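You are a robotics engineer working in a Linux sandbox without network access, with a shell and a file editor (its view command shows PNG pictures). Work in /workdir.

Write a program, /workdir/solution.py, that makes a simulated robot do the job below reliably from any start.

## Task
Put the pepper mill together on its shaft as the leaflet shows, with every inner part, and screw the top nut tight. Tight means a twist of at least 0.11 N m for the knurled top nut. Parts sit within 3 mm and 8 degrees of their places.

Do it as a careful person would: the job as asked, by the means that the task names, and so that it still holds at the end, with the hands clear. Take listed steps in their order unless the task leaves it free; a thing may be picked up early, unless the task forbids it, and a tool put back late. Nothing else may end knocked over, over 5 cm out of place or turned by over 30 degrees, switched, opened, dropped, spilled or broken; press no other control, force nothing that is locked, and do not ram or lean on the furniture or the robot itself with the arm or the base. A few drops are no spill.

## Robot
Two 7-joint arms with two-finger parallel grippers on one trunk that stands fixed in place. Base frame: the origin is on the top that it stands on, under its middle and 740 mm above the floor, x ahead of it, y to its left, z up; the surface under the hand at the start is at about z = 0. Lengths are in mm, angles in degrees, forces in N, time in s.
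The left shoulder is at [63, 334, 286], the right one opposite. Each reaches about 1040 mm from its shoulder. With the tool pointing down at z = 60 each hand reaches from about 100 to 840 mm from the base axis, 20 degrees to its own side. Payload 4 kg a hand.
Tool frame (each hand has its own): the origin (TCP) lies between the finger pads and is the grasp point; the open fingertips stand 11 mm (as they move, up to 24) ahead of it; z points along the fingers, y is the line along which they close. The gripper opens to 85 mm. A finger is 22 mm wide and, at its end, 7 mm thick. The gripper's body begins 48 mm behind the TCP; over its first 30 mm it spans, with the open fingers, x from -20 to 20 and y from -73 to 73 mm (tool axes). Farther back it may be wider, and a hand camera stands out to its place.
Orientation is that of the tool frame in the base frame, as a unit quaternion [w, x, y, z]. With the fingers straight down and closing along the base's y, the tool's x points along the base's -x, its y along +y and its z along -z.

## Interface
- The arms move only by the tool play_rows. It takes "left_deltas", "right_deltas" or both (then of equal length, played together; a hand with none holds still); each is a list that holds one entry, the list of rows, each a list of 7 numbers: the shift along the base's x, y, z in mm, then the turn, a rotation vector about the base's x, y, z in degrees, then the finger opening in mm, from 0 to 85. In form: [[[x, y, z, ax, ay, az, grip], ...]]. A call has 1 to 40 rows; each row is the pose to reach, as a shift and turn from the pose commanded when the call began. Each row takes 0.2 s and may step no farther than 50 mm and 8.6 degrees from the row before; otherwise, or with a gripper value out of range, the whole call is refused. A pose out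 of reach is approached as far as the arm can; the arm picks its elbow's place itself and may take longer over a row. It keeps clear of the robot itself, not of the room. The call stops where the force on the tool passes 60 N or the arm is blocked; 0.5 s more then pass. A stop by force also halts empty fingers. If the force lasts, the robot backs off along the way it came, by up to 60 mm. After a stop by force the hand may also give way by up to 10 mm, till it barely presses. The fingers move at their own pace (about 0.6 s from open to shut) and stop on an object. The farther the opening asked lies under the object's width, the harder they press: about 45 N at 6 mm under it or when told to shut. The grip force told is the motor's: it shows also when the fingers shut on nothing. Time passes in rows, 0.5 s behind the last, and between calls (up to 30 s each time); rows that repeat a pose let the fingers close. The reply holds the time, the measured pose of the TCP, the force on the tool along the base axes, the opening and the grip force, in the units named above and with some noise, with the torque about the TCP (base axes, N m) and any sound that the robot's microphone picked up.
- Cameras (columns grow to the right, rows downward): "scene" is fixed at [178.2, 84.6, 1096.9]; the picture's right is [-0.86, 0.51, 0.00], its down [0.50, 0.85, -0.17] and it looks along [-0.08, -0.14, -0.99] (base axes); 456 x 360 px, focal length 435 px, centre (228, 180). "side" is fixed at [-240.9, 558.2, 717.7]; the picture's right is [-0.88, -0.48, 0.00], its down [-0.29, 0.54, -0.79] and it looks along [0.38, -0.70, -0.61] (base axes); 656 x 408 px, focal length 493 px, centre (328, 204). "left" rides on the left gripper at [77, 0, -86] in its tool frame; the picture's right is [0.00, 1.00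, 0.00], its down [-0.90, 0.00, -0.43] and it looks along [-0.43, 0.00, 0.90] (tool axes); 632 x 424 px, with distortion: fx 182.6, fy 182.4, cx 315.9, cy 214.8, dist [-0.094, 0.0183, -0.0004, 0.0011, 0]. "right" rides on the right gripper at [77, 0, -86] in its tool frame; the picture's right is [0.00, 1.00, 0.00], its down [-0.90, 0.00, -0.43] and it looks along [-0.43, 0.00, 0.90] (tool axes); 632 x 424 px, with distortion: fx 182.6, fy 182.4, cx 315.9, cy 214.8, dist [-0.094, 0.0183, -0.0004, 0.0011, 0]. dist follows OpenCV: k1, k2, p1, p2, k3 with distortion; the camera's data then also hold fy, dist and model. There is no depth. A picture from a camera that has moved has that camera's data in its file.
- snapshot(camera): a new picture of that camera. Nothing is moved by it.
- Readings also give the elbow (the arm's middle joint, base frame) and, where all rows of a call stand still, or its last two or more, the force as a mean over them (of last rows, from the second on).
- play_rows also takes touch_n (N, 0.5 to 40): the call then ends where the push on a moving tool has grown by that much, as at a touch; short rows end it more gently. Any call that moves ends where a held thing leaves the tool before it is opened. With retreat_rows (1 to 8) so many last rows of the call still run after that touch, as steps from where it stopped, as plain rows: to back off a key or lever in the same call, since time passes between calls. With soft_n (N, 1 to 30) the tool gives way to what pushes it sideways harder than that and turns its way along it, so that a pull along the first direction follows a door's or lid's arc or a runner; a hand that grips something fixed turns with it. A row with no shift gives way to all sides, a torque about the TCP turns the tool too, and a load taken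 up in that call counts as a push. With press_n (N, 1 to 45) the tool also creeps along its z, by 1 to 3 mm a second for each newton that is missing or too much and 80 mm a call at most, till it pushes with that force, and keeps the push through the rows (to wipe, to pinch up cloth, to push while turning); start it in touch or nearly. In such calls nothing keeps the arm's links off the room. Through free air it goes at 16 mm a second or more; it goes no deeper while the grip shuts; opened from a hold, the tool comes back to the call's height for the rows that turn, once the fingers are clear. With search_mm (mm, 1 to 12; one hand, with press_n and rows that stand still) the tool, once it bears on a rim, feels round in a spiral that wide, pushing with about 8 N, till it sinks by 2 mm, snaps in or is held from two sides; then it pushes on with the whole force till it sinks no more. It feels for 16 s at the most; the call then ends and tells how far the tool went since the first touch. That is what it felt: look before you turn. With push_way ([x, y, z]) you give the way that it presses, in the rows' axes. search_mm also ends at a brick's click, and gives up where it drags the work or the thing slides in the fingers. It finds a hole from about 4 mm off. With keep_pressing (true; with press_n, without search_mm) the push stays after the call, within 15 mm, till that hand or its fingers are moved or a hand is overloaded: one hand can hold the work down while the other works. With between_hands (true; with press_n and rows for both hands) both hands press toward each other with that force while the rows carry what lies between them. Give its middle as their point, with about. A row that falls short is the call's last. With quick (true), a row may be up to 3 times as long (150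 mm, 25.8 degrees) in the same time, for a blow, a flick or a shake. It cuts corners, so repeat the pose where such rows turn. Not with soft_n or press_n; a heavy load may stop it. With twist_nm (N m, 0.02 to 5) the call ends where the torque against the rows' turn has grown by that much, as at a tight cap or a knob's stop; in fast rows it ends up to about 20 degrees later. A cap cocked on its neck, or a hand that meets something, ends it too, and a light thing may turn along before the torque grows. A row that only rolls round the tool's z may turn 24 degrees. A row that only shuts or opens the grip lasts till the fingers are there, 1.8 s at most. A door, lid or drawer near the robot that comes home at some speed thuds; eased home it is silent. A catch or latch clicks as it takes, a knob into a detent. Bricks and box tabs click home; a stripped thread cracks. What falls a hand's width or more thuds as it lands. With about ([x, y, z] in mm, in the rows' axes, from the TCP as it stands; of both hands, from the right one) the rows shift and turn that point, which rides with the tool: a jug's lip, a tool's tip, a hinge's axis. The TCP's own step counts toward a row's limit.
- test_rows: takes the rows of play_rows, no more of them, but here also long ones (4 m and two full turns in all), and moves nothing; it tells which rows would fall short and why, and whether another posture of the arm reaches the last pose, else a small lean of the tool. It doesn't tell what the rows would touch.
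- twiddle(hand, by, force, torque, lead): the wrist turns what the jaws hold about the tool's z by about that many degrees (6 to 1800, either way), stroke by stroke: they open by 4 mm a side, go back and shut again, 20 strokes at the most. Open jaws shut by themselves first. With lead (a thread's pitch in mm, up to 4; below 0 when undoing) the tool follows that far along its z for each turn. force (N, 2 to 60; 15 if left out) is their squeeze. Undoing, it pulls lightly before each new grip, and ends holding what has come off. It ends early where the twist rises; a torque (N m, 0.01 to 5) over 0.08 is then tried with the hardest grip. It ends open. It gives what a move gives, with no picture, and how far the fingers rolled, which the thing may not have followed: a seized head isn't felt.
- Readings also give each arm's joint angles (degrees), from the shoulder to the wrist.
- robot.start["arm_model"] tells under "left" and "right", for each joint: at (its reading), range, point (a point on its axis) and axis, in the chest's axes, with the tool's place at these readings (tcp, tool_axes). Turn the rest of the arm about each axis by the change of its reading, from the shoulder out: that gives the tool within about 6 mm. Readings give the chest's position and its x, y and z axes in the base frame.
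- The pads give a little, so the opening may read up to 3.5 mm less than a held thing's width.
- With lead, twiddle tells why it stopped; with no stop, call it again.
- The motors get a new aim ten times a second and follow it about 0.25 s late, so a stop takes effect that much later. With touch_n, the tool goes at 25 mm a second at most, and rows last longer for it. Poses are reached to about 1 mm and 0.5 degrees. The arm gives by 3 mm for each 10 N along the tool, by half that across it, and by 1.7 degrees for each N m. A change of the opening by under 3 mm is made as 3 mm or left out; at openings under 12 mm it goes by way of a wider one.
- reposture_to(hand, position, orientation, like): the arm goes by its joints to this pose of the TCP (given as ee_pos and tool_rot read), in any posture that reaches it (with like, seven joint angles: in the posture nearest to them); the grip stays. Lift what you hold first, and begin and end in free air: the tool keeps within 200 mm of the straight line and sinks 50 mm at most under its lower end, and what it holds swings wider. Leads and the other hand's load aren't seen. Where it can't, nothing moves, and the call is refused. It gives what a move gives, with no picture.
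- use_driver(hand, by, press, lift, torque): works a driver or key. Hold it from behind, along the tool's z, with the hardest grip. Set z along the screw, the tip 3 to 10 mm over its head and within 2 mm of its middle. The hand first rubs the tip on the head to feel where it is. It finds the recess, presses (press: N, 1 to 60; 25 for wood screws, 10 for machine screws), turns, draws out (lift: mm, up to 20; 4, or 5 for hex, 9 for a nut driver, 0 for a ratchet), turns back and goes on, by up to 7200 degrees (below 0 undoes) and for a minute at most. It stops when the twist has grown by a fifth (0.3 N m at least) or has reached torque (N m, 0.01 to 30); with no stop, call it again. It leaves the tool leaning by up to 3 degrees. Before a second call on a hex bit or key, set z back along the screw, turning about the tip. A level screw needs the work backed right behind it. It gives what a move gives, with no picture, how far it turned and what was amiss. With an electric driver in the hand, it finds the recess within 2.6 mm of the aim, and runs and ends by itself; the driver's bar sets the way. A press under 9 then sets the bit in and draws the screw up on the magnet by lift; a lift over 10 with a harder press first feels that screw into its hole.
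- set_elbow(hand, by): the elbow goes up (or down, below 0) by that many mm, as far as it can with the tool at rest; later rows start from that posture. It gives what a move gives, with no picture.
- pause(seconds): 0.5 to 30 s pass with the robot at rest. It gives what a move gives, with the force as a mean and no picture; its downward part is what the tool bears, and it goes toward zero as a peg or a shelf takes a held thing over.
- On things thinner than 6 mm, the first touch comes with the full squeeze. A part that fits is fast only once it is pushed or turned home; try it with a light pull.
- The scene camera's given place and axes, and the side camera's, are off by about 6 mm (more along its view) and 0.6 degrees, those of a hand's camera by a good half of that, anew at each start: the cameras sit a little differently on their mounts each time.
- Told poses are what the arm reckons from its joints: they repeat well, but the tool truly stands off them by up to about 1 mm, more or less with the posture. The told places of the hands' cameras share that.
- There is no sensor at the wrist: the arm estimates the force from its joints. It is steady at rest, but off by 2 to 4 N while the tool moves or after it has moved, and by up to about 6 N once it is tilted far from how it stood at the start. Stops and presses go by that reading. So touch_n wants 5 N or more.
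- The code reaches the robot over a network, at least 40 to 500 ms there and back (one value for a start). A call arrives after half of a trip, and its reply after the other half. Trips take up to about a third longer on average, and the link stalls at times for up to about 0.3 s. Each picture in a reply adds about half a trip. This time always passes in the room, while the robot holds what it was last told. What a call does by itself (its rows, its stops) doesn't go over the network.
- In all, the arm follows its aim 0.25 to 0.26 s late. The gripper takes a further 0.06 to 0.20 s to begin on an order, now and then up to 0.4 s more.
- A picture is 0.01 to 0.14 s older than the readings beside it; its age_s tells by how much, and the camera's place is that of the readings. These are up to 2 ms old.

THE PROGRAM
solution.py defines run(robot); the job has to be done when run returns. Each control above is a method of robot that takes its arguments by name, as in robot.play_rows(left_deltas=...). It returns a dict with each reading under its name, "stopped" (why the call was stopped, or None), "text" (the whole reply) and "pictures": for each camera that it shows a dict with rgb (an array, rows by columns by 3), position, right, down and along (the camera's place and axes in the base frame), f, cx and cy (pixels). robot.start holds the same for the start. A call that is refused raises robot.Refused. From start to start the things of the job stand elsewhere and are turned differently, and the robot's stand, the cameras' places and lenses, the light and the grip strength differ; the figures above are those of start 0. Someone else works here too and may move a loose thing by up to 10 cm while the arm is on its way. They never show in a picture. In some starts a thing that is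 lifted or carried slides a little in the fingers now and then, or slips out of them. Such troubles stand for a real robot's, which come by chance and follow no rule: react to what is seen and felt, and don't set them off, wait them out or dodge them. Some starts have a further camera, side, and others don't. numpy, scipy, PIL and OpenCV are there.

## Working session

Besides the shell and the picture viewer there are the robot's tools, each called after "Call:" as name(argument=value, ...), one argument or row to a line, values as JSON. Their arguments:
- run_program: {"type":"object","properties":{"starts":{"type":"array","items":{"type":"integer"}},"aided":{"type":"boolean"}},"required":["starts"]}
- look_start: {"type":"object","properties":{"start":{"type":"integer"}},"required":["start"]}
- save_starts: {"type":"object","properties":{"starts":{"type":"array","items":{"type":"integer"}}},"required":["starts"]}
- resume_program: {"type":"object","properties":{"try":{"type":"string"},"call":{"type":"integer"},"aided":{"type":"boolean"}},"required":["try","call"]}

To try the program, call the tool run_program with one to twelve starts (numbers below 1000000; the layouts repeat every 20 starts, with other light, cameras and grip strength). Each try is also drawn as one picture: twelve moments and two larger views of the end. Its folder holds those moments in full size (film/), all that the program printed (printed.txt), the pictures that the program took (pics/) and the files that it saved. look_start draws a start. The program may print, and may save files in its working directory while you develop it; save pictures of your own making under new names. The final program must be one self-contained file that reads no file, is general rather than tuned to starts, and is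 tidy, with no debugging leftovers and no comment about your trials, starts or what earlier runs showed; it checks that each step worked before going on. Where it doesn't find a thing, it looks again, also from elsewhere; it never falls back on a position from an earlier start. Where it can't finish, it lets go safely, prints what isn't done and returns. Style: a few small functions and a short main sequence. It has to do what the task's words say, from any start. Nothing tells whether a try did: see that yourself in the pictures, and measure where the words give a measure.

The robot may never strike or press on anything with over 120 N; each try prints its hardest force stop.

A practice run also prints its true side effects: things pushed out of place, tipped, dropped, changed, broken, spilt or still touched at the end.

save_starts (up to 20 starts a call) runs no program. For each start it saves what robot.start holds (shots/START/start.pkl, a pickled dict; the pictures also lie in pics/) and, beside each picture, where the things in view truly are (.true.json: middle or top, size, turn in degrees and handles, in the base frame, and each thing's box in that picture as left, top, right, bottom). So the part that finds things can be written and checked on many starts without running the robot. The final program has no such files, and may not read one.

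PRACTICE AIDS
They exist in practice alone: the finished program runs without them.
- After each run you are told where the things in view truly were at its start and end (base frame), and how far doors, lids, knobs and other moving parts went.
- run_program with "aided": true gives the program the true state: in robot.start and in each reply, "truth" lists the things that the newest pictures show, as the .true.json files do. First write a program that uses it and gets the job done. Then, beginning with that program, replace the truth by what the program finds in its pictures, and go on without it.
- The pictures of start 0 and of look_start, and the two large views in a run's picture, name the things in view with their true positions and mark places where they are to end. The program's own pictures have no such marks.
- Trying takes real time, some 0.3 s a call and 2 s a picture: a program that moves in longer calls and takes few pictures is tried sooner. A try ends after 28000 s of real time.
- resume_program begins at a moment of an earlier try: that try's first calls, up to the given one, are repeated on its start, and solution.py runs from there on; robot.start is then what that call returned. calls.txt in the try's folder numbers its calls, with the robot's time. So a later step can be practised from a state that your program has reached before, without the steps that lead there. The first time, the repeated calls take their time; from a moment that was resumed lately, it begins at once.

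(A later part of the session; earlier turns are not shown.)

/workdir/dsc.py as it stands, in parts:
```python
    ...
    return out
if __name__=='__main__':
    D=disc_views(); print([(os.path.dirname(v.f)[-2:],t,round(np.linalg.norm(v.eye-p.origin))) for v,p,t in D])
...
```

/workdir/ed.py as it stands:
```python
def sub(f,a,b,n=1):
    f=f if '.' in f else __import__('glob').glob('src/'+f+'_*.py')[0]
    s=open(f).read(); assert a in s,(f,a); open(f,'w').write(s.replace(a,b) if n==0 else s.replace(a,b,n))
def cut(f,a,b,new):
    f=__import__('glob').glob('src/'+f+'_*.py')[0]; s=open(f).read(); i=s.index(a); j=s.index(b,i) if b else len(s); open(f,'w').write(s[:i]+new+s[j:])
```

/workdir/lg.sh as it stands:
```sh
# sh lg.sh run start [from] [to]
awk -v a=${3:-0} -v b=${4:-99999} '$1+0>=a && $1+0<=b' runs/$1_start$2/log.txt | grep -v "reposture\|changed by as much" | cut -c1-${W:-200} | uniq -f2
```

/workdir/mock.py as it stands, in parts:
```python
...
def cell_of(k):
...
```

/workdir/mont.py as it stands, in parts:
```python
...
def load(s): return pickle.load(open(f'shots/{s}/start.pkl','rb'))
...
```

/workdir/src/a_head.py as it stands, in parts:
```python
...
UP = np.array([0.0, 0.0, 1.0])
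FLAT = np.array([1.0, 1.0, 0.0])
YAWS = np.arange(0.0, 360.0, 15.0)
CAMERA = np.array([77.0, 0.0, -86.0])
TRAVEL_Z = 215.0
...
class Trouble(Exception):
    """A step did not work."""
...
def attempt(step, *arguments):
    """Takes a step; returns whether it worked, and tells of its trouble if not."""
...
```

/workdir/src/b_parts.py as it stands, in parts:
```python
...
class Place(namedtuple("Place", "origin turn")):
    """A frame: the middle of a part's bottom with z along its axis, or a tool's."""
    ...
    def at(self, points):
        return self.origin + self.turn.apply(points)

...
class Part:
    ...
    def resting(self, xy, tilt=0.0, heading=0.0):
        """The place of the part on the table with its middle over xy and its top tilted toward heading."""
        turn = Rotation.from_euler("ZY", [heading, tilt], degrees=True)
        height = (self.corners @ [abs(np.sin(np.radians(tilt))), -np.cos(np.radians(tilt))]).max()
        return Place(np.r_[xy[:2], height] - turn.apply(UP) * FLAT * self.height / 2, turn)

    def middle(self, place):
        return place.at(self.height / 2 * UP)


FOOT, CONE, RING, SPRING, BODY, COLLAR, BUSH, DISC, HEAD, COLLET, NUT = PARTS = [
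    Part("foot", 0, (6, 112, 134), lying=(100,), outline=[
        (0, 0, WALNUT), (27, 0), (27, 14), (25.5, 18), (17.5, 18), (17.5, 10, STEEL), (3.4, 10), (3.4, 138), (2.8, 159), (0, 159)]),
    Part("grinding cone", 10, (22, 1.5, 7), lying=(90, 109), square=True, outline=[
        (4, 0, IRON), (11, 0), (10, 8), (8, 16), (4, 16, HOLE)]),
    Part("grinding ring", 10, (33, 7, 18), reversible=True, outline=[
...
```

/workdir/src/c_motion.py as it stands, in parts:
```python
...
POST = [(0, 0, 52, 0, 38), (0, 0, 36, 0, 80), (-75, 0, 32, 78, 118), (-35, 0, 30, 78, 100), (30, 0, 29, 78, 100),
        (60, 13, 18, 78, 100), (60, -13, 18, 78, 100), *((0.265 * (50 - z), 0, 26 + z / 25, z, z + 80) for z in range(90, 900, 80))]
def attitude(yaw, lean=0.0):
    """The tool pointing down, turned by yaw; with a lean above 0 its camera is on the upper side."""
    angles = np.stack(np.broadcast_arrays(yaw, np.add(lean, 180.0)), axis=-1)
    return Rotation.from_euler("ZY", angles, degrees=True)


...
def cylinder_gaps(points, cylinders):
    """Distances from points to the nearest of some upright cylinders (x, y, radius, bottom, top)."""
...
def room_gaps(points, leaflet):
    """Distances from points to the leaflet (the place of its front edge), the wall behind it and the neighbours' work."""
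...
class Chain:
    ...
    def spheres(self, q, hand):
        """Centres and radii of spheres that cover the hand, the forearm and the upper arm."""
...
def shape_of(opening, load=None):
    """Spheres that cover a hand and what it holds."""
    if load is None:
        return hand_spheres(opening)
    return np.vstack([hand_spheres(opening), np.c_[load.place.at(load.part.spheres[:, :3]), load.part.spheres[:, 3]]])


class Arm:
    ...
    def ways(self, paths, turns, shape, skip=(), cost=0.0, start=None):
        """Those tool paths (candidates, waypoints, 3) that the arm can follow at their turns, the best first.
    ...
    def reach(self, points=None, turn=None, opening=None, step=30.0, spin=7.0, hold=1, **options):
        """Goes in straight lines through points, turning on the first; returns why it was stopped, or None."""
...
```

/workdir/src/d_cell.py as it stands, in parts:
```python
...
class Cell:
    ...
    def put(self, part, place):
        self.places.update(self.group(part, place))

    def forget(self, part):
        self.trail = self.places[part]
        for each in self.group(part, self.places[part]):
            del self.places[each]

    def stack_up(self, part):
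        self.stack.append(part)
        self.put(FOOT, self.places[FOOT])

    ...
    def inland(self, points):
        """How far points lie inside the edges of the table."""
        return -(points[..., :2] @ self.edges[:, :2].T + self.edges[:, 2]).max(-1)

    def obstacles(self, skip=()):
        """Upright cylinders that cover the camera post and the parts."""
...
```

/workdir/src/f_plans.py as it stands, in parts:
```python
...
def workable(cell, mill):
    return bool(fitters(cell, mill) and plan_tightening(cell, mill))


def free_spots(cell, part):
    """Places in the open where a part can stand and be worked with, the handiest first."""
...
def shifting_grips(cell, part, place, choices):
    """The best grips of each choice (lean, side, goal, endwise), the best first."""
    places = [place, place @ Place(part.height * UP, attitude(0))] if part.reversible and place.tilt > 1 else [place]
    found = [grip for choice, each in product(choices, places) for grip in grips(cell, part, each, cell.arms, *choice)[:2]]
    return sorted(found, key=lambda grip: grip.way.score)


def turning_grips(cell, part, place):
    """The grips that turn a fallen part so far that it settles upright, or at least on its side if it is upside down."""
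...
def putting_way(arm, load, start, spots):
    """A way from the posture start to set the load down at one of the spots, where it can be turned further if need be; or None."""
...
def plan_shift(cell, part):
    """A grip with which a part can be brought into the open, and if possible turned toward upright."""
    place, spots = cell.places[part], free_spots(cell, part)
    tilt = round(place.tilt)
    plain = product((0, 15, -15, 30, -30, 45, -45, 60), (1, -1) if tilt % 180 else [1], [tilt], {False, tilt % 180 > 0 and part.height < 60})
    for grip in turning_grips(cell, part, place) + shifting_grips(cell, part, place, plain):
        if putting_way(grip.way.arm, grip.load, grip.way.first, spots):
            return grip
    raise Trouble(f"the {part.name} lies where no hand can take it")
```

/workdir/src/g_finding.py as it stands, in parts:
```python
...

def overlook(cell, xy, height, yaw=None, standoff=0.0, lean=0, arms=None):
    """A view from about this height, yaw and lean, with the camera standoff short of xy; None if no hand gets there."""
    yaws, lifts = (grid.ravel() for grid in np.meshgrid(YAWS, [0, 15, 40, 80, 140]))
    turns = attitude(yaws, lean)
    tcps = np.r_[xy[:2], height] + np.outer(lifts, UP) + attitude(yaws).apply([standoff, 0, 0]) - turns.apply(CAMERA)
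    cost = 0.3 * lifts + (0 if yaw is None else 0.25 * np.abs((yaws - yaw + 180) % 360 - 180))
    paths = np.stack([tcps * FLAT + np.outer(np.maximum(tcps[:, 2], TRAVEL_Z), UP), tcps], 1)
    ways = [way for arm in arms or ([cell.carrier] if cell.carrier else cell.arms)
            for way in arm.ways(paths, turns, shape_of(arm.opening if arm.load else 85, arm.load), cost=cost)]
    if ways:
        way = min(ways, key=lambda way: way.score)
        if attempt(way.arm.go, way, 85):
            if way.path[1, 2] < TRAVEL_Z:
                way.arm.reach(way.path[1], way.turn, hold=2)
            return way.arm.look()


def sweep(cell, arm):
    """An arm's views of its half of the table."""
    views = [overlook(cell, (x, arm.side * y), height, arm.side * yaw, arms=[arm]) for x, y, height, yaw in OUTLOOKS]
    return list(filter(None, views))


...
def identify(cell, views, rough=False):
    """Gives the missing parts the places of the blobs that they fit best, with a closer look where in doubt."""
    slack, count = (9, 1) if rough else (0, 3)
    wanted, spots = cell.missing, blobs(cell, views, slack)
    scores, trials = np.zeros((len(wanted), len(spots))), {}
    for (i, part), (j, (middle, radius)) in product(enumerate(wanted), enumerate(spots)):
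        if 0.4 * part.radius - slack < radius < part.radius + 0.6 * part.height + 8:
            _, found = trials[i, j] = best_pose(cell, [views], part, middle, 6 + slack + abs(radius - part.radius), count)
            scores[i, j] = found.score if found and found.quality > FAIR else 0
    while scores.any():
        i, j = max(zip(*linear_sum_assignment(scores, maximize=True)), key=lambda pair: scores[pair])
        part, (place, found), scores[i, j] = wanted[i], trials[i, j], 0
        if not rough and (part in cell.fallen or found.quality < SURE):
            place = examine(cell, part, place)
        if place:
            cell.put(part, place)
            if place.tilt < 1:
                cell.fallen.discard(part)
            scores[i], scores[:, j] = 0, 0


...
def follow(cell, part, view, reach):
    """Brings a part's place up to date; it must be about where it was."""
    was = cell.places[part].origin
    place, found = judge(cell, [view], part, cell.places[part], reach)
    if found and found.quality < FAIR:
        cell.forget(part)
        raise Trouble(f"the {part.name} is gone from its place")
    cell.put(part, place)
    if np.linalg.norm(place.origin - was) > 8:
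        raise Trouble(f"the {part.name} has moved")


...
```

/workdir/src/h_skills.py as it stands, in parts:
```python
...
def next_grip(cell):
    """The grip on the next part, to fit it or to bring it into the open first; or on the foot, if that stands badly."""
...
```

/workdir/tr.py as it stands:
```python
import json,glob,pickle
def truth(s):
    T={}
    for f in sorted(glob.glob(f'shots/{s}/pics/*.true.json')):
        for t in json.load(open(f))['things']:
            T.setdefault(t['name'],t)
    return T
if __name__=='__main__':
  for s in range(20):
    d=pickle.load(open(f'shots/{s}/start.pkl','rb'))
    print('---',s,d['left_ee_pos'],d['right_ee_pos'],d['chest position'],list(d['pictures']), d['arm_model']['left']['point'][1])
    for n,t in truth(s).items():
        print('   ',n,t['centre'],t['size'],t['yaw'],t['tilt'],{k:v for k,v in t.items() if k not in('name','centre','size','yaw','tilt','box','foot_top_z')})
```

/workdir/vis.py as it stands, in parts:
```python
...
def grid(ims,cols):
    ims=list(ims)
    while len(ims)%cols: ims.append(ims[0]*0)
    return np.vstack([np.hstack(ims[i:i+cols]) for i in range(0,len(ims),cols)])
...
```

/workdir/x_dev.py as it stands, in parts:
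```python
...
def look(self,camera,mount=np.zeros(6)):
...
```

Call:
run_program(
  starts=[16,8,19,14],
  aided=true,
)

```text
start 16: the program ran to its end; ended at 1208 s after 503 calls; force stops 0; side effects: none; picture: runs/032_start16/film.png
truly, at the start (base frame, mm): pepper mill foot middle [163.0, 3.0, 80.0], turned -48.0 degrees; grinding cone middle [-76.0, 37.0, 8.0], turned -169.0 degrees; grinding ring middle [-6.0, 247.0, 9.0], turned 30.0 degrees; mill body middle [236.0, 259.0, 46.0], turned 34.0 degrees; maple collar middle [109.0, -166.0, 5.0], turned -134.0 degrees; guide bush middle [172.0, 158.0, 9.0], turned -108.0 degrees; drive disc middle [-58.0, 97.0, 5.0], turned -92.0 degrees; mill head middle [24.0, 90.0, 20.0], turned -171.0 degrees; brass collet middle [214.0, 352.0, 4.0], turned -155.0 degrees; knurled top nut middle [163.0, 328.0, 9.0], turned 13.0 degrees
truly, at the end (base frame, mm): pepper mill foot middle [166.0, 7.0, 80.0], turned -73.0 degrees; grinding cone middle [166.0, 8.0, 18.0], turned -73.0 degrees; grinding ring middle [166.0, 8.0, 19.0], turned 150.0 degrees; mill body middle [166.0, 8.0, 64.0], turned 60.0 degrees; maple collar middle [166.0, 8.0, 99.0], turned -137.0 degrees; guide bush middle [166.0, 7.0, 109.0], turned -127.0 degrees; mill head middle [166.0, 8.0, 124.0], turned 156.0 degrees; brass collet middle [166.0, 8.0, 148.0], turned -123.0 degrees; knurled top nut middle [166.0, 7.0, 161.0], turned -12.0 degrees; walnut spindle middle [-10.0, -555.0, 57.0], turned -90.0 degrees; walnut spindle middle [-10.0, -505.0, 57.0], turned -90.0 degrees; basket dish middle [60.0, -715.0, 9.0], turned 90.0 degrees; walnut spindle middle [-10.0, -455.0, 57.0], turned -90.0 degrees; acorn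 finial middle [110.0, -495.0, 12.0], turned -90.0 degrees; acorn finial middle [180.0, -495.0, 12.0], turned -90.0 degrees; walnut spindle middle [-10.0, -405.0, 57.0], turned -90.0 degrees
The mill is together and its top nut is tight.

start 8: the program ran to its end; ended at 214 s after 69 calls; force stops 0; side effects: none; picture: runs/032_start8/film.png
truly, at the start (base frame, mm): pepper mill foot middle [192.0, -182.0, 80.0], turned 111.0 degrees; grinding cone middle [98.0, 409.0, 8.0], turned 141.0 degrees; grinding ring middle [203.0, -51.0, 9.0], turned 84.0 degrees; mill spring middle [154.0, 53.0, 9.0], turned 92.0 degrees; mill body middle [307.0, -48.0, 46.0], turned -162.0 degrees; maple collar middle [264.0, 71.0, 5.0], turned 10.0 degrees; guide bush middle [222.0, -253.0, 9.0], turned 153.0 degrees; drive disc middle [233.0, 153.0, 5.0], turned -131.0 degrees; mill head middle [104.0, 115.0, 20.0], turned 82.0 degrees; brass collet middle [100.0, -186.0, 4.0], turned 95.0 degrees; knurled top nut middle [100.0, -254.0, 9.0], turned 49.0 degrees; leaflet middle [500.0, -37.0, 133.0], turned -91.0 degrees; blackwood handle middle [300.0, -690.0, 40.0], turned 90.0 degrees; purpleheart handle middle [300.0, -780.0, 40.0], turned 90.0 degrees; padauk handle middle [210.0, -690.0, 40.0], turned 90.0 degrees; boxwood handle middle [210.0, -780.0, 40.0], turned 90.0 degrees
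truly, at the end (base frame, mm): pepper mill foot middle [192.0, -182.0, 80.0], turned 111.0 degrees; grinding cone middle [138.0, 404.0, 8.0], turned 139.0 degrees; grinding ring middle [203.0, -51.0, 9.0], turned 84.0 degrees; mill spring middle [154.0, 53.0, 9.0], turned 92.0 degrees; mill body middle [307.0, -48.0, 46.0], turned -162.0 degrees; maple collar middle [264.0, 71.0, 5.0], turned 10.0 degrees; guide bush middle [222.0, -253.0, 9.0], turned 153.0 degrees; drive disc middle [233.0, 153.0, 5.0], turned -131.0 degrees; mill head middle [104.0, 115.0, 20.0], turned 82.0 degrees; brass collet middle [100.0, -186.0, 4.0], turned 95.0 degrees; knurled top nut middle [100.0, -254.0, 9.0], turned 49.0 degrees; walnut spindle middle [260.0, 655.0, 57.0], turned 90.0 degrees; walnut spindle middle [260.0, 605.0, 57.0], turned 90.0 degrees; walnut spindle middle [260.0, 705.0, 57.0], turned 90.0 degrees; walnut spindle middle [260.0, 555.0, 57.0], turned 90.0 degrees; padauk handle middle [210.0, -690.0, 40.0], turned 90.0 degrees
Trouble: the grinding cone slipped out of the fingers
Trouble: the grinding cone lies where no hand can take it
Trouble: the grinding cone lies where no hand can take it
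Trouble: the grinding cone lies where no hand can take it
Trouble: the grinding cone lies where no hand can take it
Trouble: the grinding cone lies where no hand can take it
Trouble: the grinding cone lies where no hand can take it
Trouble: the grinding cone lies where no hand can take it
Trouble: the grinding cone lies where no hand can take it
Trouble: the grinding cone lies where no hand can take it
Trouble: the grinding cone lies where no hand can take it
Trouble: the grinding cone lies where no hand can take it
Trouble: the grinding cone lies where no hand can take it
Trouble: the grinding cone lies where no hand can take it
Trouble: the grinding cone lies where no hand can take it
Trouble: the grinding cone lies where no hand can take it
Trouble: the grinding cone lies where no hand can take it
Trouble: the grinding cone lies where no hand can take it
Trouble: the grinding cone lies where no hand can take it
Trouble: the grinding cone lies where no hand can take it
Trouble: the grinding cone lies where no hand can take it
Trouble: the grinding cone lies where no hand can take it
Trouble: the grinding cone lies where no hand can take it
Trouble: the grinding cone lies where no hand can take it
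Trouble: the grinding cone lies where no hand can take it
Trouble: the grinding cone lies where no hand can take it
Trouble: the grinding cone lies where no hand can take it
Trouble: the grinding cone lies where no hand can take it
Not done: fitting the grinding cone, fitting the grinding ring, fitting the spring, fitting the body, fitting the collar, fitting the guide bush, fitting the drive disc, fitting the head, fitting the collet, screwing the top nut tight

start 19: the program ran to its end; ended at 1105 s after 461 calls; force stops 0; side effects: none; picture: runs/032_start19/film.png
truly, at the start (base frame, mm): pepper mill foot middle [246.0, 61.0, 80.0], turned -81.0 degrees; grinding cone middle [89.0, 14.0, 8.0], turned 100.0 degrees; grinding ring middle [110.0, -155.0, 9.0], turned 42.0 degrees; mill spring middle [304.0, -49.0, 9.0], turned -55.0 degrees; mill body middle [53.0, -229.0, 46.0], turned 155.0 degrees; maple collar middle [164.0, -15.0, 5.0], turned -123.0 degrees; guide bush middle [147.0, -289.0, 9.0], turned -147.0 degrees; drive disc middle [119.0, 138.0, 5.0], turned -16.0 degrees; mill head middle [278.0, 196.0, 20.0], turned -143.0 degrees; brass collet middle [257.0, -21.0, 4.0], turned 66.0 degrees; knurled top nut middle [195.0, -351.0, 9.0], turned -11.0 degrees; leaflet middle [501.0, -52.0, 133.0], turned -93.0 degrees; blackwood handle middle [300.0, -690.0, 40.0], turned 90.0 degrees; purpleheart handle middle [300.0, -780.0, 40.0], turned 90.0 degrees; padauk handle middle [210.0, -690.0, 40.0], turned 90.0 degrees; boxwood handle middle [210.0, -780.0, 40.0], turned 90.0 degrees
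truly, at the end (base frame, mm): pepper mill foot middle [248.0, 59.0, 80.0], turned -101.0 degrees; grinding cone middle [247.0, 59.0, 18.0], turned 79.0 degrees; grinding ring middle [247.0, 59.0, 19.0], turned 105.0 degrees; mill spring middle [247.0, 58.0, 35.0], turned -65.0 degrees; mill body middle [248.0, 59.0, 64.0], turned -170.0 degrees; maple collar middle [247.0, 59.0, 99.0], turned -148.0 degrees; guide bush middle [248.0, 59.0, 109.0], turned -172.0 degrees; drive disc middle [248.0, 59.0, 122.0], turned -102.0 degrees; mill head middle [248.0, 59.0, 124.0], turned -119.0 degrees; brass collet middle [248.0, 59.0, 148.0], turned 61.0 degrees; knurled top nut middle [248.0, 59.0, 161.0], turned 83.0 degrees; walnut spindle middle [260.0, 555.0, 57.0], turned 90.0 degrees; padauk handle middle [210.0, -690.0, 40.0], turned 90.0 degrees; acorn finial middle [140.0, 645.0, 12.0], turned 90.0 degrees; acorn finial middle [140.0, 590.0, 12.0], turned 90.0 degrees; acorn finial middle [70.0, 590.0, 12.0], turned 90.0 degrees
Trouble: the grinding cone is gone from its place
The mill is together and its top nut is tight.

start 14: the program ran to its end; ended at 1133 s after 511 calls; force stops 0; side effects: none; picture: runs/032_start14/film.png
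truly, at the start (base frame, mm): pepper mill foot middle [95.0, -160.0, 80.0], turned -22.0 degrees; grinding cone middle [315.0, 284.0, 8.0], turned -170.0 degrees; grinding ring middle [220.0, 198.0, 9.0], turned -136.0 degrees; mill spring middle [72.0, -16.0, 9.0], turned 39.0 degrees; mill body middle [387.0, -278.0, 46.0], turned 158.0 degrees; maple collar middle [241.0, 314.0, 5.0], turned -112.0 degrees; guide bush middle [209.0, -253.0, 9.0], turned -23.0 degrees; drive disc middle [189.0, -10.0, 5.0], turned -171.0 degrees; mill head middle [271.0, -59.0, 20.0], turned 106.0 degrees; brass collet middle [308.0, -140.0, 4.0], turned -83.0 degrees; knurled top nut middle [241.0, -136.0, 9.0], turned 11.0 degrees; leaflet middle [508.0, 65.0, 133.0], turned -98.0 degrees; blackwood handle middle [300.0, -690.0, 40.0], turned 90.0 degrees; purpleheart handle middle [300.0, -780.0, 40.0], turned 90.0 degrees; padauk handle middle [210.0, -690.0, 40.0], turned 90.0 degrees; boxwood handle middle [210.0, -780.0, 40.0], turned 90.0 degrees
truly, at the end (base frame, mm): pepper mill foot middle [243.0, 75.0, 80.0], turned -36.0 degrees; grinding cone middle [243.0, 75.0, 18.0], turned 54.0 degrees; mill spring middle [243.0, 76.0, 35.0], turned -47.0 degrees; mill body middle [243.0, 76.0, 64.0], turned -154.0 degrees; maple collar middle [243.0, 76.0, 99.0], turned 175.0 degrees; guide bush middle [244.0, 76.0, 109.0], turned -64.0 degrees; drive disc middle [243.0, 76.0, 122.0], turned 145.0 degrees; mill head middle [243.0, 76.0, 124.0], turned 44.0 degrees; brass collet middle [243.0, 75.0, 148.0], turned -118.0 degrees; knurled top nut middle [243.0, 75.0, 161.0], turned 9.0 degrees; walnut spindle middle [260.0, 655.0, 57.0], turned 90.0 degrees; walnut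 spindle middle [260.0, 605.0, 57.0], turned 90.0 degrees; walnut spindle middle [260.0, 555.0, 57.0], turned 90.0 degrees; padauk handle middle [210.0, -690.0, 40.0], turned 90.0 degrees; boxwood handle middle [210.0, -780.0, 40.0], turned 90.0 degrees; drilled spindle block middle [260.0, 630.0, 10.0], turned -90.0 degrees
Trouble: the collar slipped out of the fingers
Trouble: the head slipped out of the fingers
The mill is together and its top nut is tight.
```

```bash
cd /workdir; sh lg.sh 032 8 | head -40; ls runs/032_start8 | head -50
```

```text
 108.7 c42 mount [5.7, 1.36, 2.94, 0.08, -0.37, 0.11] 6
 108.7 c42 mount [-3.39, -1.49, -2.37, 0.56, 0.15, -0.36] 6
 108.7 c42 surveyed {'body': [0.8, -0.1], 'foot': [-0.2, 0.3], 'head': [0.6, 1.5], 'collar': [0.7, 1.0], 'bush': [0.7, 0.1], 'disc': [0.3, 1.3], 'ring': [1.0, 0.7], 'collet': [0.9, 0.3], 'nut': [0.9, 
 108.7 c42 take cone left score 64 lean 45 at [ 98.4 410.3   0. ] tilt 0 -> put 0 flaw 6.1
 133.5 c46   follow cone moved [-0.5 -0.5] err [-0.1  0.8] q 2.38
 135.8 c48   follow cone moved [0. 0.] err [-0.1  0.8] unseen
 144.3 c54   grasp 22 reads 21.6 32.6 True
 145.7 c55 TROUBLE in take : the grinding cone slipped out of the fingers
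 145.7 c55 search ['grinding cone'] [147.9 409.9  78.1]
 155.5 c59 examine cone [138.8 406.    0. ] tilt 0 -> None q -0.64 [cone true [138. 404.   8.] z0 tilt 0 yaw 139]
 176.7 c66 examine cone [225.1 163.6  12.8] tilt 109 -> (array([232.4, 149.6,  10.2]), 109, -171) q 1.58 [cone true [138. 404.   8.] z0 tilt 0 yaw 139]
 176.7 c66 found [('cone', 109, '[cone true [138. 404.   8.] z0 tilt 0 yaw 139]')]
 176.7 c66 TROUBLE in advance : the grinding cone lies where no hand can take it
 214.2 c68 END cpu 83
 214.2 c69 [foot true [ 192. -182.   80.] z0 tilt 0 yaw 111]
 214.2 c69 [cone true [138. 404.   8.] z0 tilt 0 yaw 139]
 214.2 c69 [ring true [203. -51.   9.] z0 tilt 0 yaw 84]
 214.2 c69 [spring true [154.  53.   9.] z0 tilt 0 yaw 92]
 214.2 c69 [body true [307. -48.  46.] z0 tilt 0 yaw -162]
 214.2 c69 [collar true [264.  71.   5.] z0 tilt 0 yaw 10]
 214.2 c69 [bush true [ 222. -253.    9.] z0 tilt 0 yaw 153]
 214.2 c69 [disc true [233. 153.   5.] z0 tilt 0 yaw -131]
 214.2 c69 [head true [104. 115.  20.] z0 tilt 0 yaw 82]
 214.2 c69 [collet true [ 100. -186.    4.] z0 tilt 0 yaw 95]
 214.2 c69 [nut true [ 100. -254.    9.] z0 tilt 0 yaw 49]
calls.txt
ck.pkl
film
film.png
log.txt
pics
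printed.txt
solution.py
v0019_survey.pkl
v0027_sweep.pkl
v0034_sweep.pkl
v0041_sweep.pkl
v0051_sweep.pkl
v0058_sweep.pkl
v0064_sweep.pkl
v0074_sweep.pkl
v0085_sweep.pkl
v0089_sweep.pkl
v0098_sweep.pkl
v0106_sweep.pkl
v0108_sweep.pkl
v0133_approach.pkl
v0135_approach.pkl
v0155_search.pkl
v0169_examine.pkl
v0176_examine.pkl
```

View /workdir/runs/032_start8/film.png

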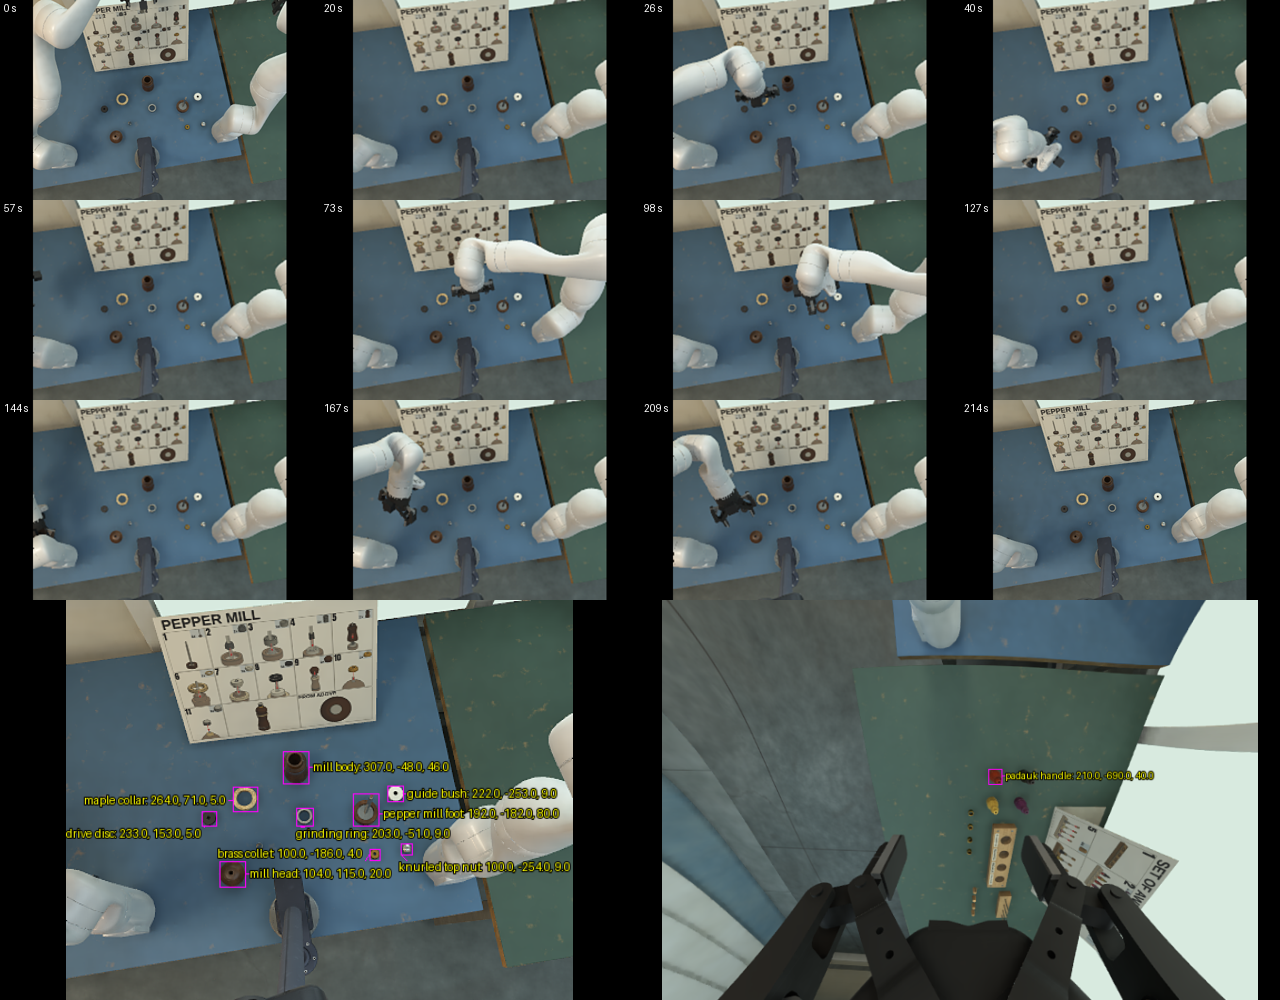

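```bash
cd /workdir && cat plan20.py mock.py dv2.py; for s in 14 19 16; do echo == $s; sh lg.sh 032 $s | grep -E "TROUBLE|examine|found|search|LAY|  >|sound" | cut -c1-210; done
```

```text
from mock import *
for k in map(int,sys.argv[1:]):
    c=cell_of(k); out=[]
    try:
        if not workable(c,c.mill):
            g=plan_shift(c,FOOT); s=free_spots(c,FOOT)[0]; c.put(FOOT,FOOT.resting(s)); out.append('FOOT%.0f'%g.way.score)
        for p in PARTS[1:]:
            if p in c.places:
                g=next_grip(c); out.append('%s%s%.0f'%(p.name.split()[-1][:5],'' if g.load.goal is None else '*',g.way.score))
            c.stack_up(p)
    except Trouble as e: out.append(str(e))
    print(k,*out,flush=True)
from dv2 import *
from tr import truth
def cell_of(k):
    c=Cell(Robot(k)); T=list(truth(k).values()); c.leaflet=None
    for t in T:
        if t['name']=='leaflet':
            R=Rotation.from_euler('z',t['yaw']+90,degrees=True); c.leaflet=Place(np.r_[t['centre'][:2],0]-R.apply([96,0,0]),R)
        for part in PARTS:
            if t['name'].split()[-1]==part.name.split()[-1] and abs(t['centre'][1])<480: c.places[part]=part.resting(np.array(t['centre'],float))
    if c.leaflet is None:
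        R=Rotation.from_euler('z',175,degrees=True); c.leaflet=Place(np.array([-255,90,0])-R.apply([96,0,0]),R)
    c.edges=np.array([[1.,0,-300],[-1,0,-450]] if k%20==16 else [[1.,0,-700],[-1,0,-50]])
    for a in c.arms: c.state[a.name+'_joint angles']=a.rest
    return c
import pickle,sys,time,glob,os,numpy as np
exec(''.join(open(f).read() for f in ['src/a_head.py','src/b_parts.py','src/c_motion.py','src/d_cell.py','src/e_eyes.py','src/f_plans.py','src/g_finding.py']+sorted(glob.glob('src/h_*.py'))))
from vis import pk,grid,look as zoom
np.set_printoptions(suppress=True,precision=2,linewidth=170)
BY={p.name:p for p in PARTS}
def PL(p): return Place(p[0],Rotation.from_quat(p[1]))
def load(f):
    d=pickle.load(open(f,'rb')); d['picture']['rgb']=cv2.imdecode(d['picture']['rgb'],1)
    v=View(d['picture'],d['blockers'],d['mount']); v.d=d; v.f=f
    v.places={BY[n]:PL(p) for n,p in d['places'].items()}
    v.true={}
    for t in d['truth'] or []:
        for part in PARTS:
            if t['name'].split()[-1]==part.name.split()[-1] and abs(t['centre'][1])<480: v.true[part]=t
    return v
def overlay(view,things,X,half,N=300,others={},dots=True):
    p=dict(view.picture); p['position']=view.eye; p['right'],p['down'],p['along']=view.axes.T
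    im=zoom(p,X,half,N)[...,::-1]; im=np.ascontiguousarray((255*(im/255.)**0.7).astype(np.uint8)); a=unit(X-view.eye)
    if not things or not dots: return im
    sk=Sketch(view,things,others,True)
    r=np.cross(a,[0,0,1.]) if abs(a[2])<0.98 else np.array([0,-1.,0]); r=r-a*(r@a); r/=np.linalg.norm(r); d=np.cross(a,r)
    P=(sk.pairs[0]+sk.pairs[1])/2-view.eye; P=P/(P@a)[:,None]*np.linalg.norm(X-view.eye)
    for u,v in np.c_[P@r,P@d]/half*(N-1)/2+(N-1)/2: cv2.circle(im,(int(u*16),int(v*16)),10,(0,255,0),-1,cv2.LINE_AA,4)
    return im
class Robot:
    class Refused(Exception): pass
    def __init__(s,k): s.start=pickle.load(open(f'shots/{k%20}/start.pkl','rb'))
def save(ims,name,cols=4):
    h=max(i.shape[0] for i in ims); w=max(i.shape[1] for i in ims); rows=-(-len(ims)//cols)
    out=np.zeros((rows*h,min(cols,len(ims))*w,3),np.uint8)
    for k,i in enumerate(ims): out[k//cols*h:k//cols*h+i.shape[0],k%cols*w:k%cols*w+i.shape[1]]=i
    cv2.imwrite(name,out[...,::-1])
== 14
 465.1 c212   sound ['heard: thud']
 465.1 c212 TROUBLE in take : the collar slipped out of the fingers
 465.1 c212 search ['collar'] [240.8 314.9 162.8]
 505.4 c227 examine collar [247.3 320.3   0. ] tilt 0 -> (array([247.9, 319.5,   5. ]), 0, 0) q -2.33 [collar true [247. 319.   5.] z0 tilt 0 yaw -141]
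 505.4 c227 found [('collar', 0, '[collar true [247. 319.   5.] z0 tilt 0 yaw -141]')]
 716.3 c354   sound ['heard: thud']
 716.3 c354 TROUBLE in view_mill : the head slipped out of the fingers
 716.3 c354 search ['head'] [262.7  86.2 193.7]
 739.1 c365 examine head [286.4 -48.6  26. ] tilt 90 -> (array([280.8, -36.4,  20. ]), 0, 0) q 1.64 [head true [281. -36.  20.] z0 tilt 0 yaw 78]
 739.1 c365 found [('head', 0, '[head true [281. -36.  20.] z0 tilt 0 yaw 78]')]
1012.4 c486   > twiddle ['fingers rolled: 1030.0', 'strokes: 6']
1081.9 c490   > twiddle ['fingers rolled: 671.0', 'strokes: 6', 'stopped: the twist at the wrist rose to the torque asked for']
1098.5 c495   > twiddle ['fingers rolled: 2.0', 'strokes: 2', 'stopped: the twist at the wrist rose to the torque asked for']
== 19
 141.0 c47 TROUBLE in follow : the grinding cone is gone from its place
 141.0 c47 search ['grinding cone'] [89.  14.3  0. ]
 191.0 c62 examine cone [ 93.  -67.2   0. ] tilt 0 -> (array([ 93.7, -67.4,   8. ]), 0, 0) q 1.70 [cone true [ 94. -67.   8.] z0 tilt 0 yaw 100]
 191.0 c62 found [('cone', 0, '[cone true [ 94. -67.   8.] z0 tilt 0 yaw 100]')]
 986.3 c439   > twiddle ['fingers rolled: 1030.0', 'strokes: 6']
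1053.8 c442   > twiddle ['fingers rolled: 682.0', 'strokes: 6', 'stopped: the twist at the wrist rose to the torque asked for']
1068.0 c445   > twiddle ['fingers rolled: 1.0', 'strokes: 2', 'stopped: the twist at the wrist rose to the torque asked for']
== 16
1051.9 c470   > twiddle ['fingers rolled: 1030.0', 'strokes: 6']
1120.8 c475   > twiddle ['fingers rolled: 671.0', 'strokes: 6', 'stopped: the twist at the wrist rose to the torque asked for']
1135.3 c480   > twiddle ['fingers rolled: 90.0', 'strokes: 2']
1160.5 c485   > twiddle ['fingers rolled: 11.0', 'strokes: 2', 'stopped: the twist at the wrist rose to the torque asked for']
1173.0 c487   > twiddle ['fingers rolled: 2.0', 'strokes: 2', 'stopped: the twist at the wrist rose to the torque asked for']
```

```bash
cd /workdir && python3 - <<'E'
from ed import *
cut('g','def overlook(','def sweep(','''def outlooks(cell, arms, xy, height, yaw, standoff, lean):
    """The ways to where a hand's camera is at about this height and yaw, standoff short of xy."""
    yaws, lifts = (grid.ravel() for grid in np.meshgrid(YAWS, [0, 15, 40, 80, 140]))
    turns = attitude(yaws, lean)
    tcps = np.r_[xy[:2], height] + np.outer(lifts, UP) + attitude(yaws).apply([standoff, 0, 0]) - turns.apply(CAMERA)
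    cost = 0.3 * lifts + (0 if yaw is None else 0.25 * np.abs((yaws - yaw + 180) % 360 - 180))
    paths = np.stack([tcps * FLAT + np.outer(np.maximum(tcps[:, 2], TRAVEL_Z), UP), tcps], 1)
    return [way for arm in arms for way in arm.ways(paths, turns, shape_of(arm.opening if arm.load else 85, arm.load), cost=cost)]


def overlook(cell, xy, height, yaw=None, standoff=0.0, lean=0, arms=None):
    """A view of xy, with the hand at another lean if there is no room for this one; None if no hand gets there."""
    arms = arms or ([cell.carrier] if cell.carrier else cell.arms)
    for stance in ((standoff, lean), (standoff, lean + 30), (0, 45)):
        way = min(outlooks(cell, arms, xy, height, yaw, *stance), key=lambda way: way.score, default=None)
        if way and attempt(way.arm.go, way, 85):
            if way.path[1, 2] < TRAVEL_Z:
                way.arm.reach(way.path[1], way.turn, hold=2)
            return way.arm.look()


''')
sub('g','''        if place:
            cell.put(part, place)
            if place.tilt < 1:
                cell.fallen.discard(part)
''','''        if place and cylinder_gaps(part.middle(place), cell.obstacles()) > -3:
            cell.put(part, place)
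''')
sub('f','''    raise Trouble(f"the {part.name} lies where no hand can take it")''','''    cell.forget(part)
    raise Trouble(f"the {part.name} lies where no hand can take it")''')
E
cat > mc.py <<'E'
# Monte Carlo of recovery planning: python3 mc.py seed n
from mock import *
seed,n=int(sys.argv[1]),int(sys.argv[2]); R=np.random.default_rng(seed)
CELLS={}
def base(k):
    if k not in CELLS:
        c=cell_of(k)
        if not workable(c,c.mill): c.put(FOOT,FOOT.resting(free_spots(c,FOOT)[0]))
        CELLS[k]=dict(c.places)
    c=cell_of(k); c.places=dict(CELLS[k]); return c
def case(k,i,xy,tilt,heading):
    c=base(k)
    for p in PARTS[1:i]: c.stack_up(p)
    c.places.pop(PARTS[i],None); return c,PARTS[i],PARTS[i].resting(xy,tilt,heading)
if __name__=='__main__':
  for _ in range(n):
    k=int(R.integers(20)); i=int(R.integers(1,11)); c=base(k); p=PARTS[i]
    if p not in c.places: continue
    src=c.places[p].origin; u=R.choice([0,0,R.random(),1]); src=src+u*(c.mill-src)
    tilt=R.choice([0,*p.lying[-1:],*([] if p.reversible or p is BODY else [180])]) if p is not COLLAR else 0
    for _ in range(50):
        xy=src+R.normal(size=3)*FLAT*(80 if tilt%180 else 45); heading=R.uniform(0,360)
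        c,p,pl=case(k,i,xy,tilt,heading); S=pl.at(p.spheres[:,:3])
        if cylinder_gaps(S,c.obstacles()+[a.chain.base for a in c.arms]).min()>3 and room_gaps(S,c.leaflet).min()>3 and c.inland(xy)>p.radius: break
    else: continue
    c.put(p,pl); t=time.time(); size=max(p.height,2*p.radius); h,lean=(max(size,30)+32,-30) if size<60 else (size+110,0)
    v=next((j for j,st in enumerate(((27,lean),(27,lean+30),(0,45))) if outlooks(c,c.arms,xy,h,130,*st)),None)
    try: g=next_grip(c); r='ok %s %.0f'%(g.load.goal,g.way.score)
    except Trouble as e: r='FAIL'
    near=sorted((round(float(cylinder_gaps(S,[o]).min()-3)),nm) for nm,o in [('base',a.chain.base) for a in c.arms]+[('post',POST[0])]+[(q.name.split()[-1],(*w.origin[:2],q.radius,0,q.height)) for q,w in c.places.items() if q is not p and q not in c.stack[1:]])[:2]
    print(k,i,p.name.split()[-1],xy[:2].round().astype(int).tolist(),tilt,round(heading),'view',v,r,near,'leaf %.0f'%room_gaps(S,c.leaflet).min(),'%.0fs'%(time.time()-t),flush=True)
E
export OMP_NUM_THREADS=1 OPENBLAS_NUM_THREADS=1; (timeout 560 python3 mc.py 1 300 > mc1.txt &  timeout 560 python3 mc.py 2 300 > mc2.txt; wait); cat mc1.txt mc2.txt | wc -l; grep -h "FAIL\|view None" mc1.txt mc2.txt
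```

```text
586
17 7 disc [251, -40] 0 308 view 0 FAIL [(1, 'foot'), (74, 'nut')] leaf 120 2s
3 9 collet [15, -291] 90 88 view None ok 90 142 [(2, 'base'), (126, 'nut')] leaf 193 4s
5 5 collar [164, 290] 0 113 view None FAIL [(10, 'foot'), (24, 'head')] leaf 174 1s
8 10 nut [108, -275] 180 134 view None ok 180 119 [(15, 'base'), (88, 'foot')] leaf 205 2s
13 3 spring [403, -83] 90 60 view 0 FAIL [(47, 'foot'), (202, 'body')] leaf 7 4s
13 10 nut [127, -312] 0 292 view None ok 0 33 [(11, 'base'), (256, 'foot')] leaf 166 2s
16 2 ring [-36, 273] 0 258 view None ok 0 26 [(48, 'base'), (146, 'disc')] leaf 79 2s
18 5 collar [136, 288] 0 333 view None ok 0 29 [(13, 'base'), (73, 'head')] leaf 175 2s
17 9 collet [-18, -61] 90 312 view None FAIL [(1, 'post'), (164, 'nut')] leaf 360 2s
5 5 collar [169, 294] 0 167 view None FAIL [(9, 'foot'), (15, 'head')] leaf 168 1s
15 4 body [242, 113] 92 181 view 0 FAIL [(115, 'disc'), (141, 'head')] leaf 86 5s
10 5 collar [142, 289] 0 24 view None FAIL [(19, 'base'), (24, 'foot')] leaf 173 1s
16 9 collet [82, 411] 90 303 view None FAIL [(27, 'base'), (101, 'nut')] leaf 68 2s
17 5 collar [25, 263] 0 266 view None ok 0 75 [(3, 'base'), (187, 'post')] leaf 199 2s
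16 10 nut [144, 354] 180 260 view None ok 90 25 [(30, 'base'), (314, 'foot')] leaf 123 2s
18 6 bush [115, -289] 90 74 view None ok 0 44 [(7, 'base'), (33, 'nut')] leaf 188 2s
16 1 cone [-75, 55] 180 301 view None ok 180 150 [(21, 'disc'), (31, 'post')] leaf 68 2s
16 2 ring [-83, 381] 90 92 view None ok 90 31 [(88, 'base'), (226, 'nut')] leaf 85 5s
19 4 body [31, -202] 92 321 view 0 FAIL [(34, 'base'), (84, 'bush')] leaf 239 2s
1 6 bush [133, -318] 0 78 view None ok 0 28 [(11, 'base'), (119, 'foot')] leaf 154 2s
16 6 bush [120, -23] 180 203 view 0 FAIL [(7, 'foot'), (56, 'post')] leaf 238 2s
10 5 collar [151, 289] 0 224 view None FAIL [(16, 'foot'), (26, 'base')] leaf 173 1s
11 10 nut [151, -427] 149 331 view None ok -149 37 [(73, 'base'), (369, 'foot')] leaf 50 3s
11 10 nut [128, -409] 180 240 view None ok -80 29 [(46, 'base'), (353, 'foot')] leaf 70 2s
8 1 cone [-3, 410] 0 339 view None ok 0 38 [(44, 'base'), (279, 'head')] leaf 67 2s
13 10 nut [83, -267] 149 348 view None ok 149 33 [(8, 'base'), (217, 'post')] leaf 210 2s
15 8 head [116, 399] 180 200 view None ok -80 39 [(15, 'base'), (298, 'foot')] leaf 63 2s
16 1 cone [-66, -21] 0 49 view None FAIL [(8, 'post'), (94, 'disc')] leaf 81 2s
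1 9 collet [7, -252] 90 300 view None ok 90 42 [(42, 'base'), (122, 'foot')] leaf 228 2s
7 6 bush [70, -262] 90 48 view None ok 0 36 [(8, 'base'), (204, 'post')] leaf 212 2s
```

```bash
cd /workdir && python3 - <<'E'
from ed import *
sub('g',"(standoff, lean + 30), (0, 45)):","(standoff, lean + 30), (-70, 45), (100, 0)):")
sub('mc.py',"(0,45))","(-70,45),(100,0))")
E
grep -h " body " mc1.txt mc2.txt | grep " 92 " | awk '{print $1,$4,$5,$7,$10,$11,$12}' | column -c 200
cat > t.py <<'E'
from mc import *
c,p,pl=case(15,4,np.array([242,113.,0]),92,181); c.put(p,pl)
print({q.name.split()[-1]:w.origin[:2].round().tolist() for q,w in c.places.items() if q not in c.stack[1:]}, c.leaflet.origin)
spots=free_spots(c,p); print(spots)
for g in turning_grips(c,p,pl): print('turn',g.way.arm.name,g.way.score,g.load.goal,g.load.flaw,180-Place(0,g.way.turn).tilt, bool(putting_way(g.way.arm,g.load,g.way.first,spots)))
for g in shifting_grips(c,p,pl,product((0,15,-15,30,-30,45,-45,60),(1,-1),[92],[False])): print(g.way.arm.name,g.way.score,g.load.goal,g.load.flaw,180-Place(0,g.way.turn).tilt,bool(putting_way(g.way.arm,g.load,g.way.first,spots)))
E
python3 t.py
```

```text
bash: column: command not found
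Traceback (most recent call last):
  File "/workdir/t.py", line 1, in <module>
    from mc import *
  File "/workdir/mc.py", line 3, in <module>
    seed,n=int(sys.argv[1]),int(sys.argv[2]); R=np.random.default_rng(seed)
               ~~~~~~~~^^^
IndexError: list index out of range
```

```bash
cd /workdir && sed -i '/^seed,n=/d; s/^if __name__==.__main__.:/&\n  seed,n=int(sys.argv[1]),int(sys.argv[2]); R=np.random.default_rng(seed)/' mc.py; grep -h " body " mc1.txt mc2.txt | grep " 92 " | awk '{printf "%s %s%s %s %s %s %s| ", $1,$4,$5,$7,$10,$11,$12}'; echo; python3 t.py
```

```text
10 [241,-213] 183 ok -92 19| 15 [164,-31] 52 ok -92 27| 11 [173,-299] 71 ok -2 33| 5 [313,-285] 99 ok None 15| 7 [333,287] 47 ok -2 28| 19 [132,62] 274 ok -92 41| 0 [183,-321] 310 ok -92 46| 2 [285,-151] 279 ok -17 28| 15 [101,-40] 91 ok 92 78| 15 [242,113] 181 FAIL [(115, 'disc'),| 18 [160,-6] 304 ok -2 28| 8 [231,-67] 75 ok -2 28| 12 [-17,-108] 358 ok -2 29| 8 [314,-68] 119 ok -17 27| 6 [128,-120] 228 ok -92 26| 1 [215,159] 304 ok -17 42| 8 [272,-39] 70 ok -2 28| 18 [150,-60] 142 ok -92 20| 3 [166,-234] 186 ok 92 46| 18 [82,-95] 238 ok -92 19| 5 [159,238] 127 ok 92 77| 7 [304,170] 70 ok -2 29| 7 [114,-190] 95 ok 92 35| 19 [31,-202] 321 FAIL [(34, 'base'),| 13 [224,-237] 151 ok -17 36| 0 [214,-359] 157 ok 92 37| 7 [263,-208] 193 ok -92 19| 5 [214,188] 11 ok -2 28| 18 [150,59] 285 ok -2 28| 10 [224,-276] 339 ok -2 28| 9 [347,-66] 39 ok 92 34| 5 [409,-346] 317 ok -17 34| 5 [315,173] 132 ok 92 20| 11 [418,-397] 97 ok -17 26| 14 [308,209] 317 ok -17 28| 6 [266,159] 139 ok -92 19| 16 [240,197] 18 ok -2 28| 
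{'foot': [211.0, 62.0], 'collar': [29.0, 101.0], 'bush': [204.0, -118.0], 'disc': [75.0, 42.0], 'head': [175.0, 302.0], 'collet': [-14.0, -161.0], 'nut': [162.0, -224.0], 'body': [288.0, 114.0]} [384.53 130.97   0.  ]
[array([245., -30.,   0.]), array([200., -30.,   0.]), array([155., -30.,   0.]), array([260., -75.,   0.]), array([125., -75.,   0.]), array([140.,  15.,   0.]), array([185., 165.,   0.]), array([140., 150.,   0.]), array([ 110., -120.,    0.]), array([125., 105.,   0.]), array([230., 150.,   0.]), array([ 275., -120.,    0.])]
right 107.91735649781083 92 2.423428489184734 14.999999999999972 True
right 108.49928696164903 -92 2.423428489184734 14.999999999999972 True
```

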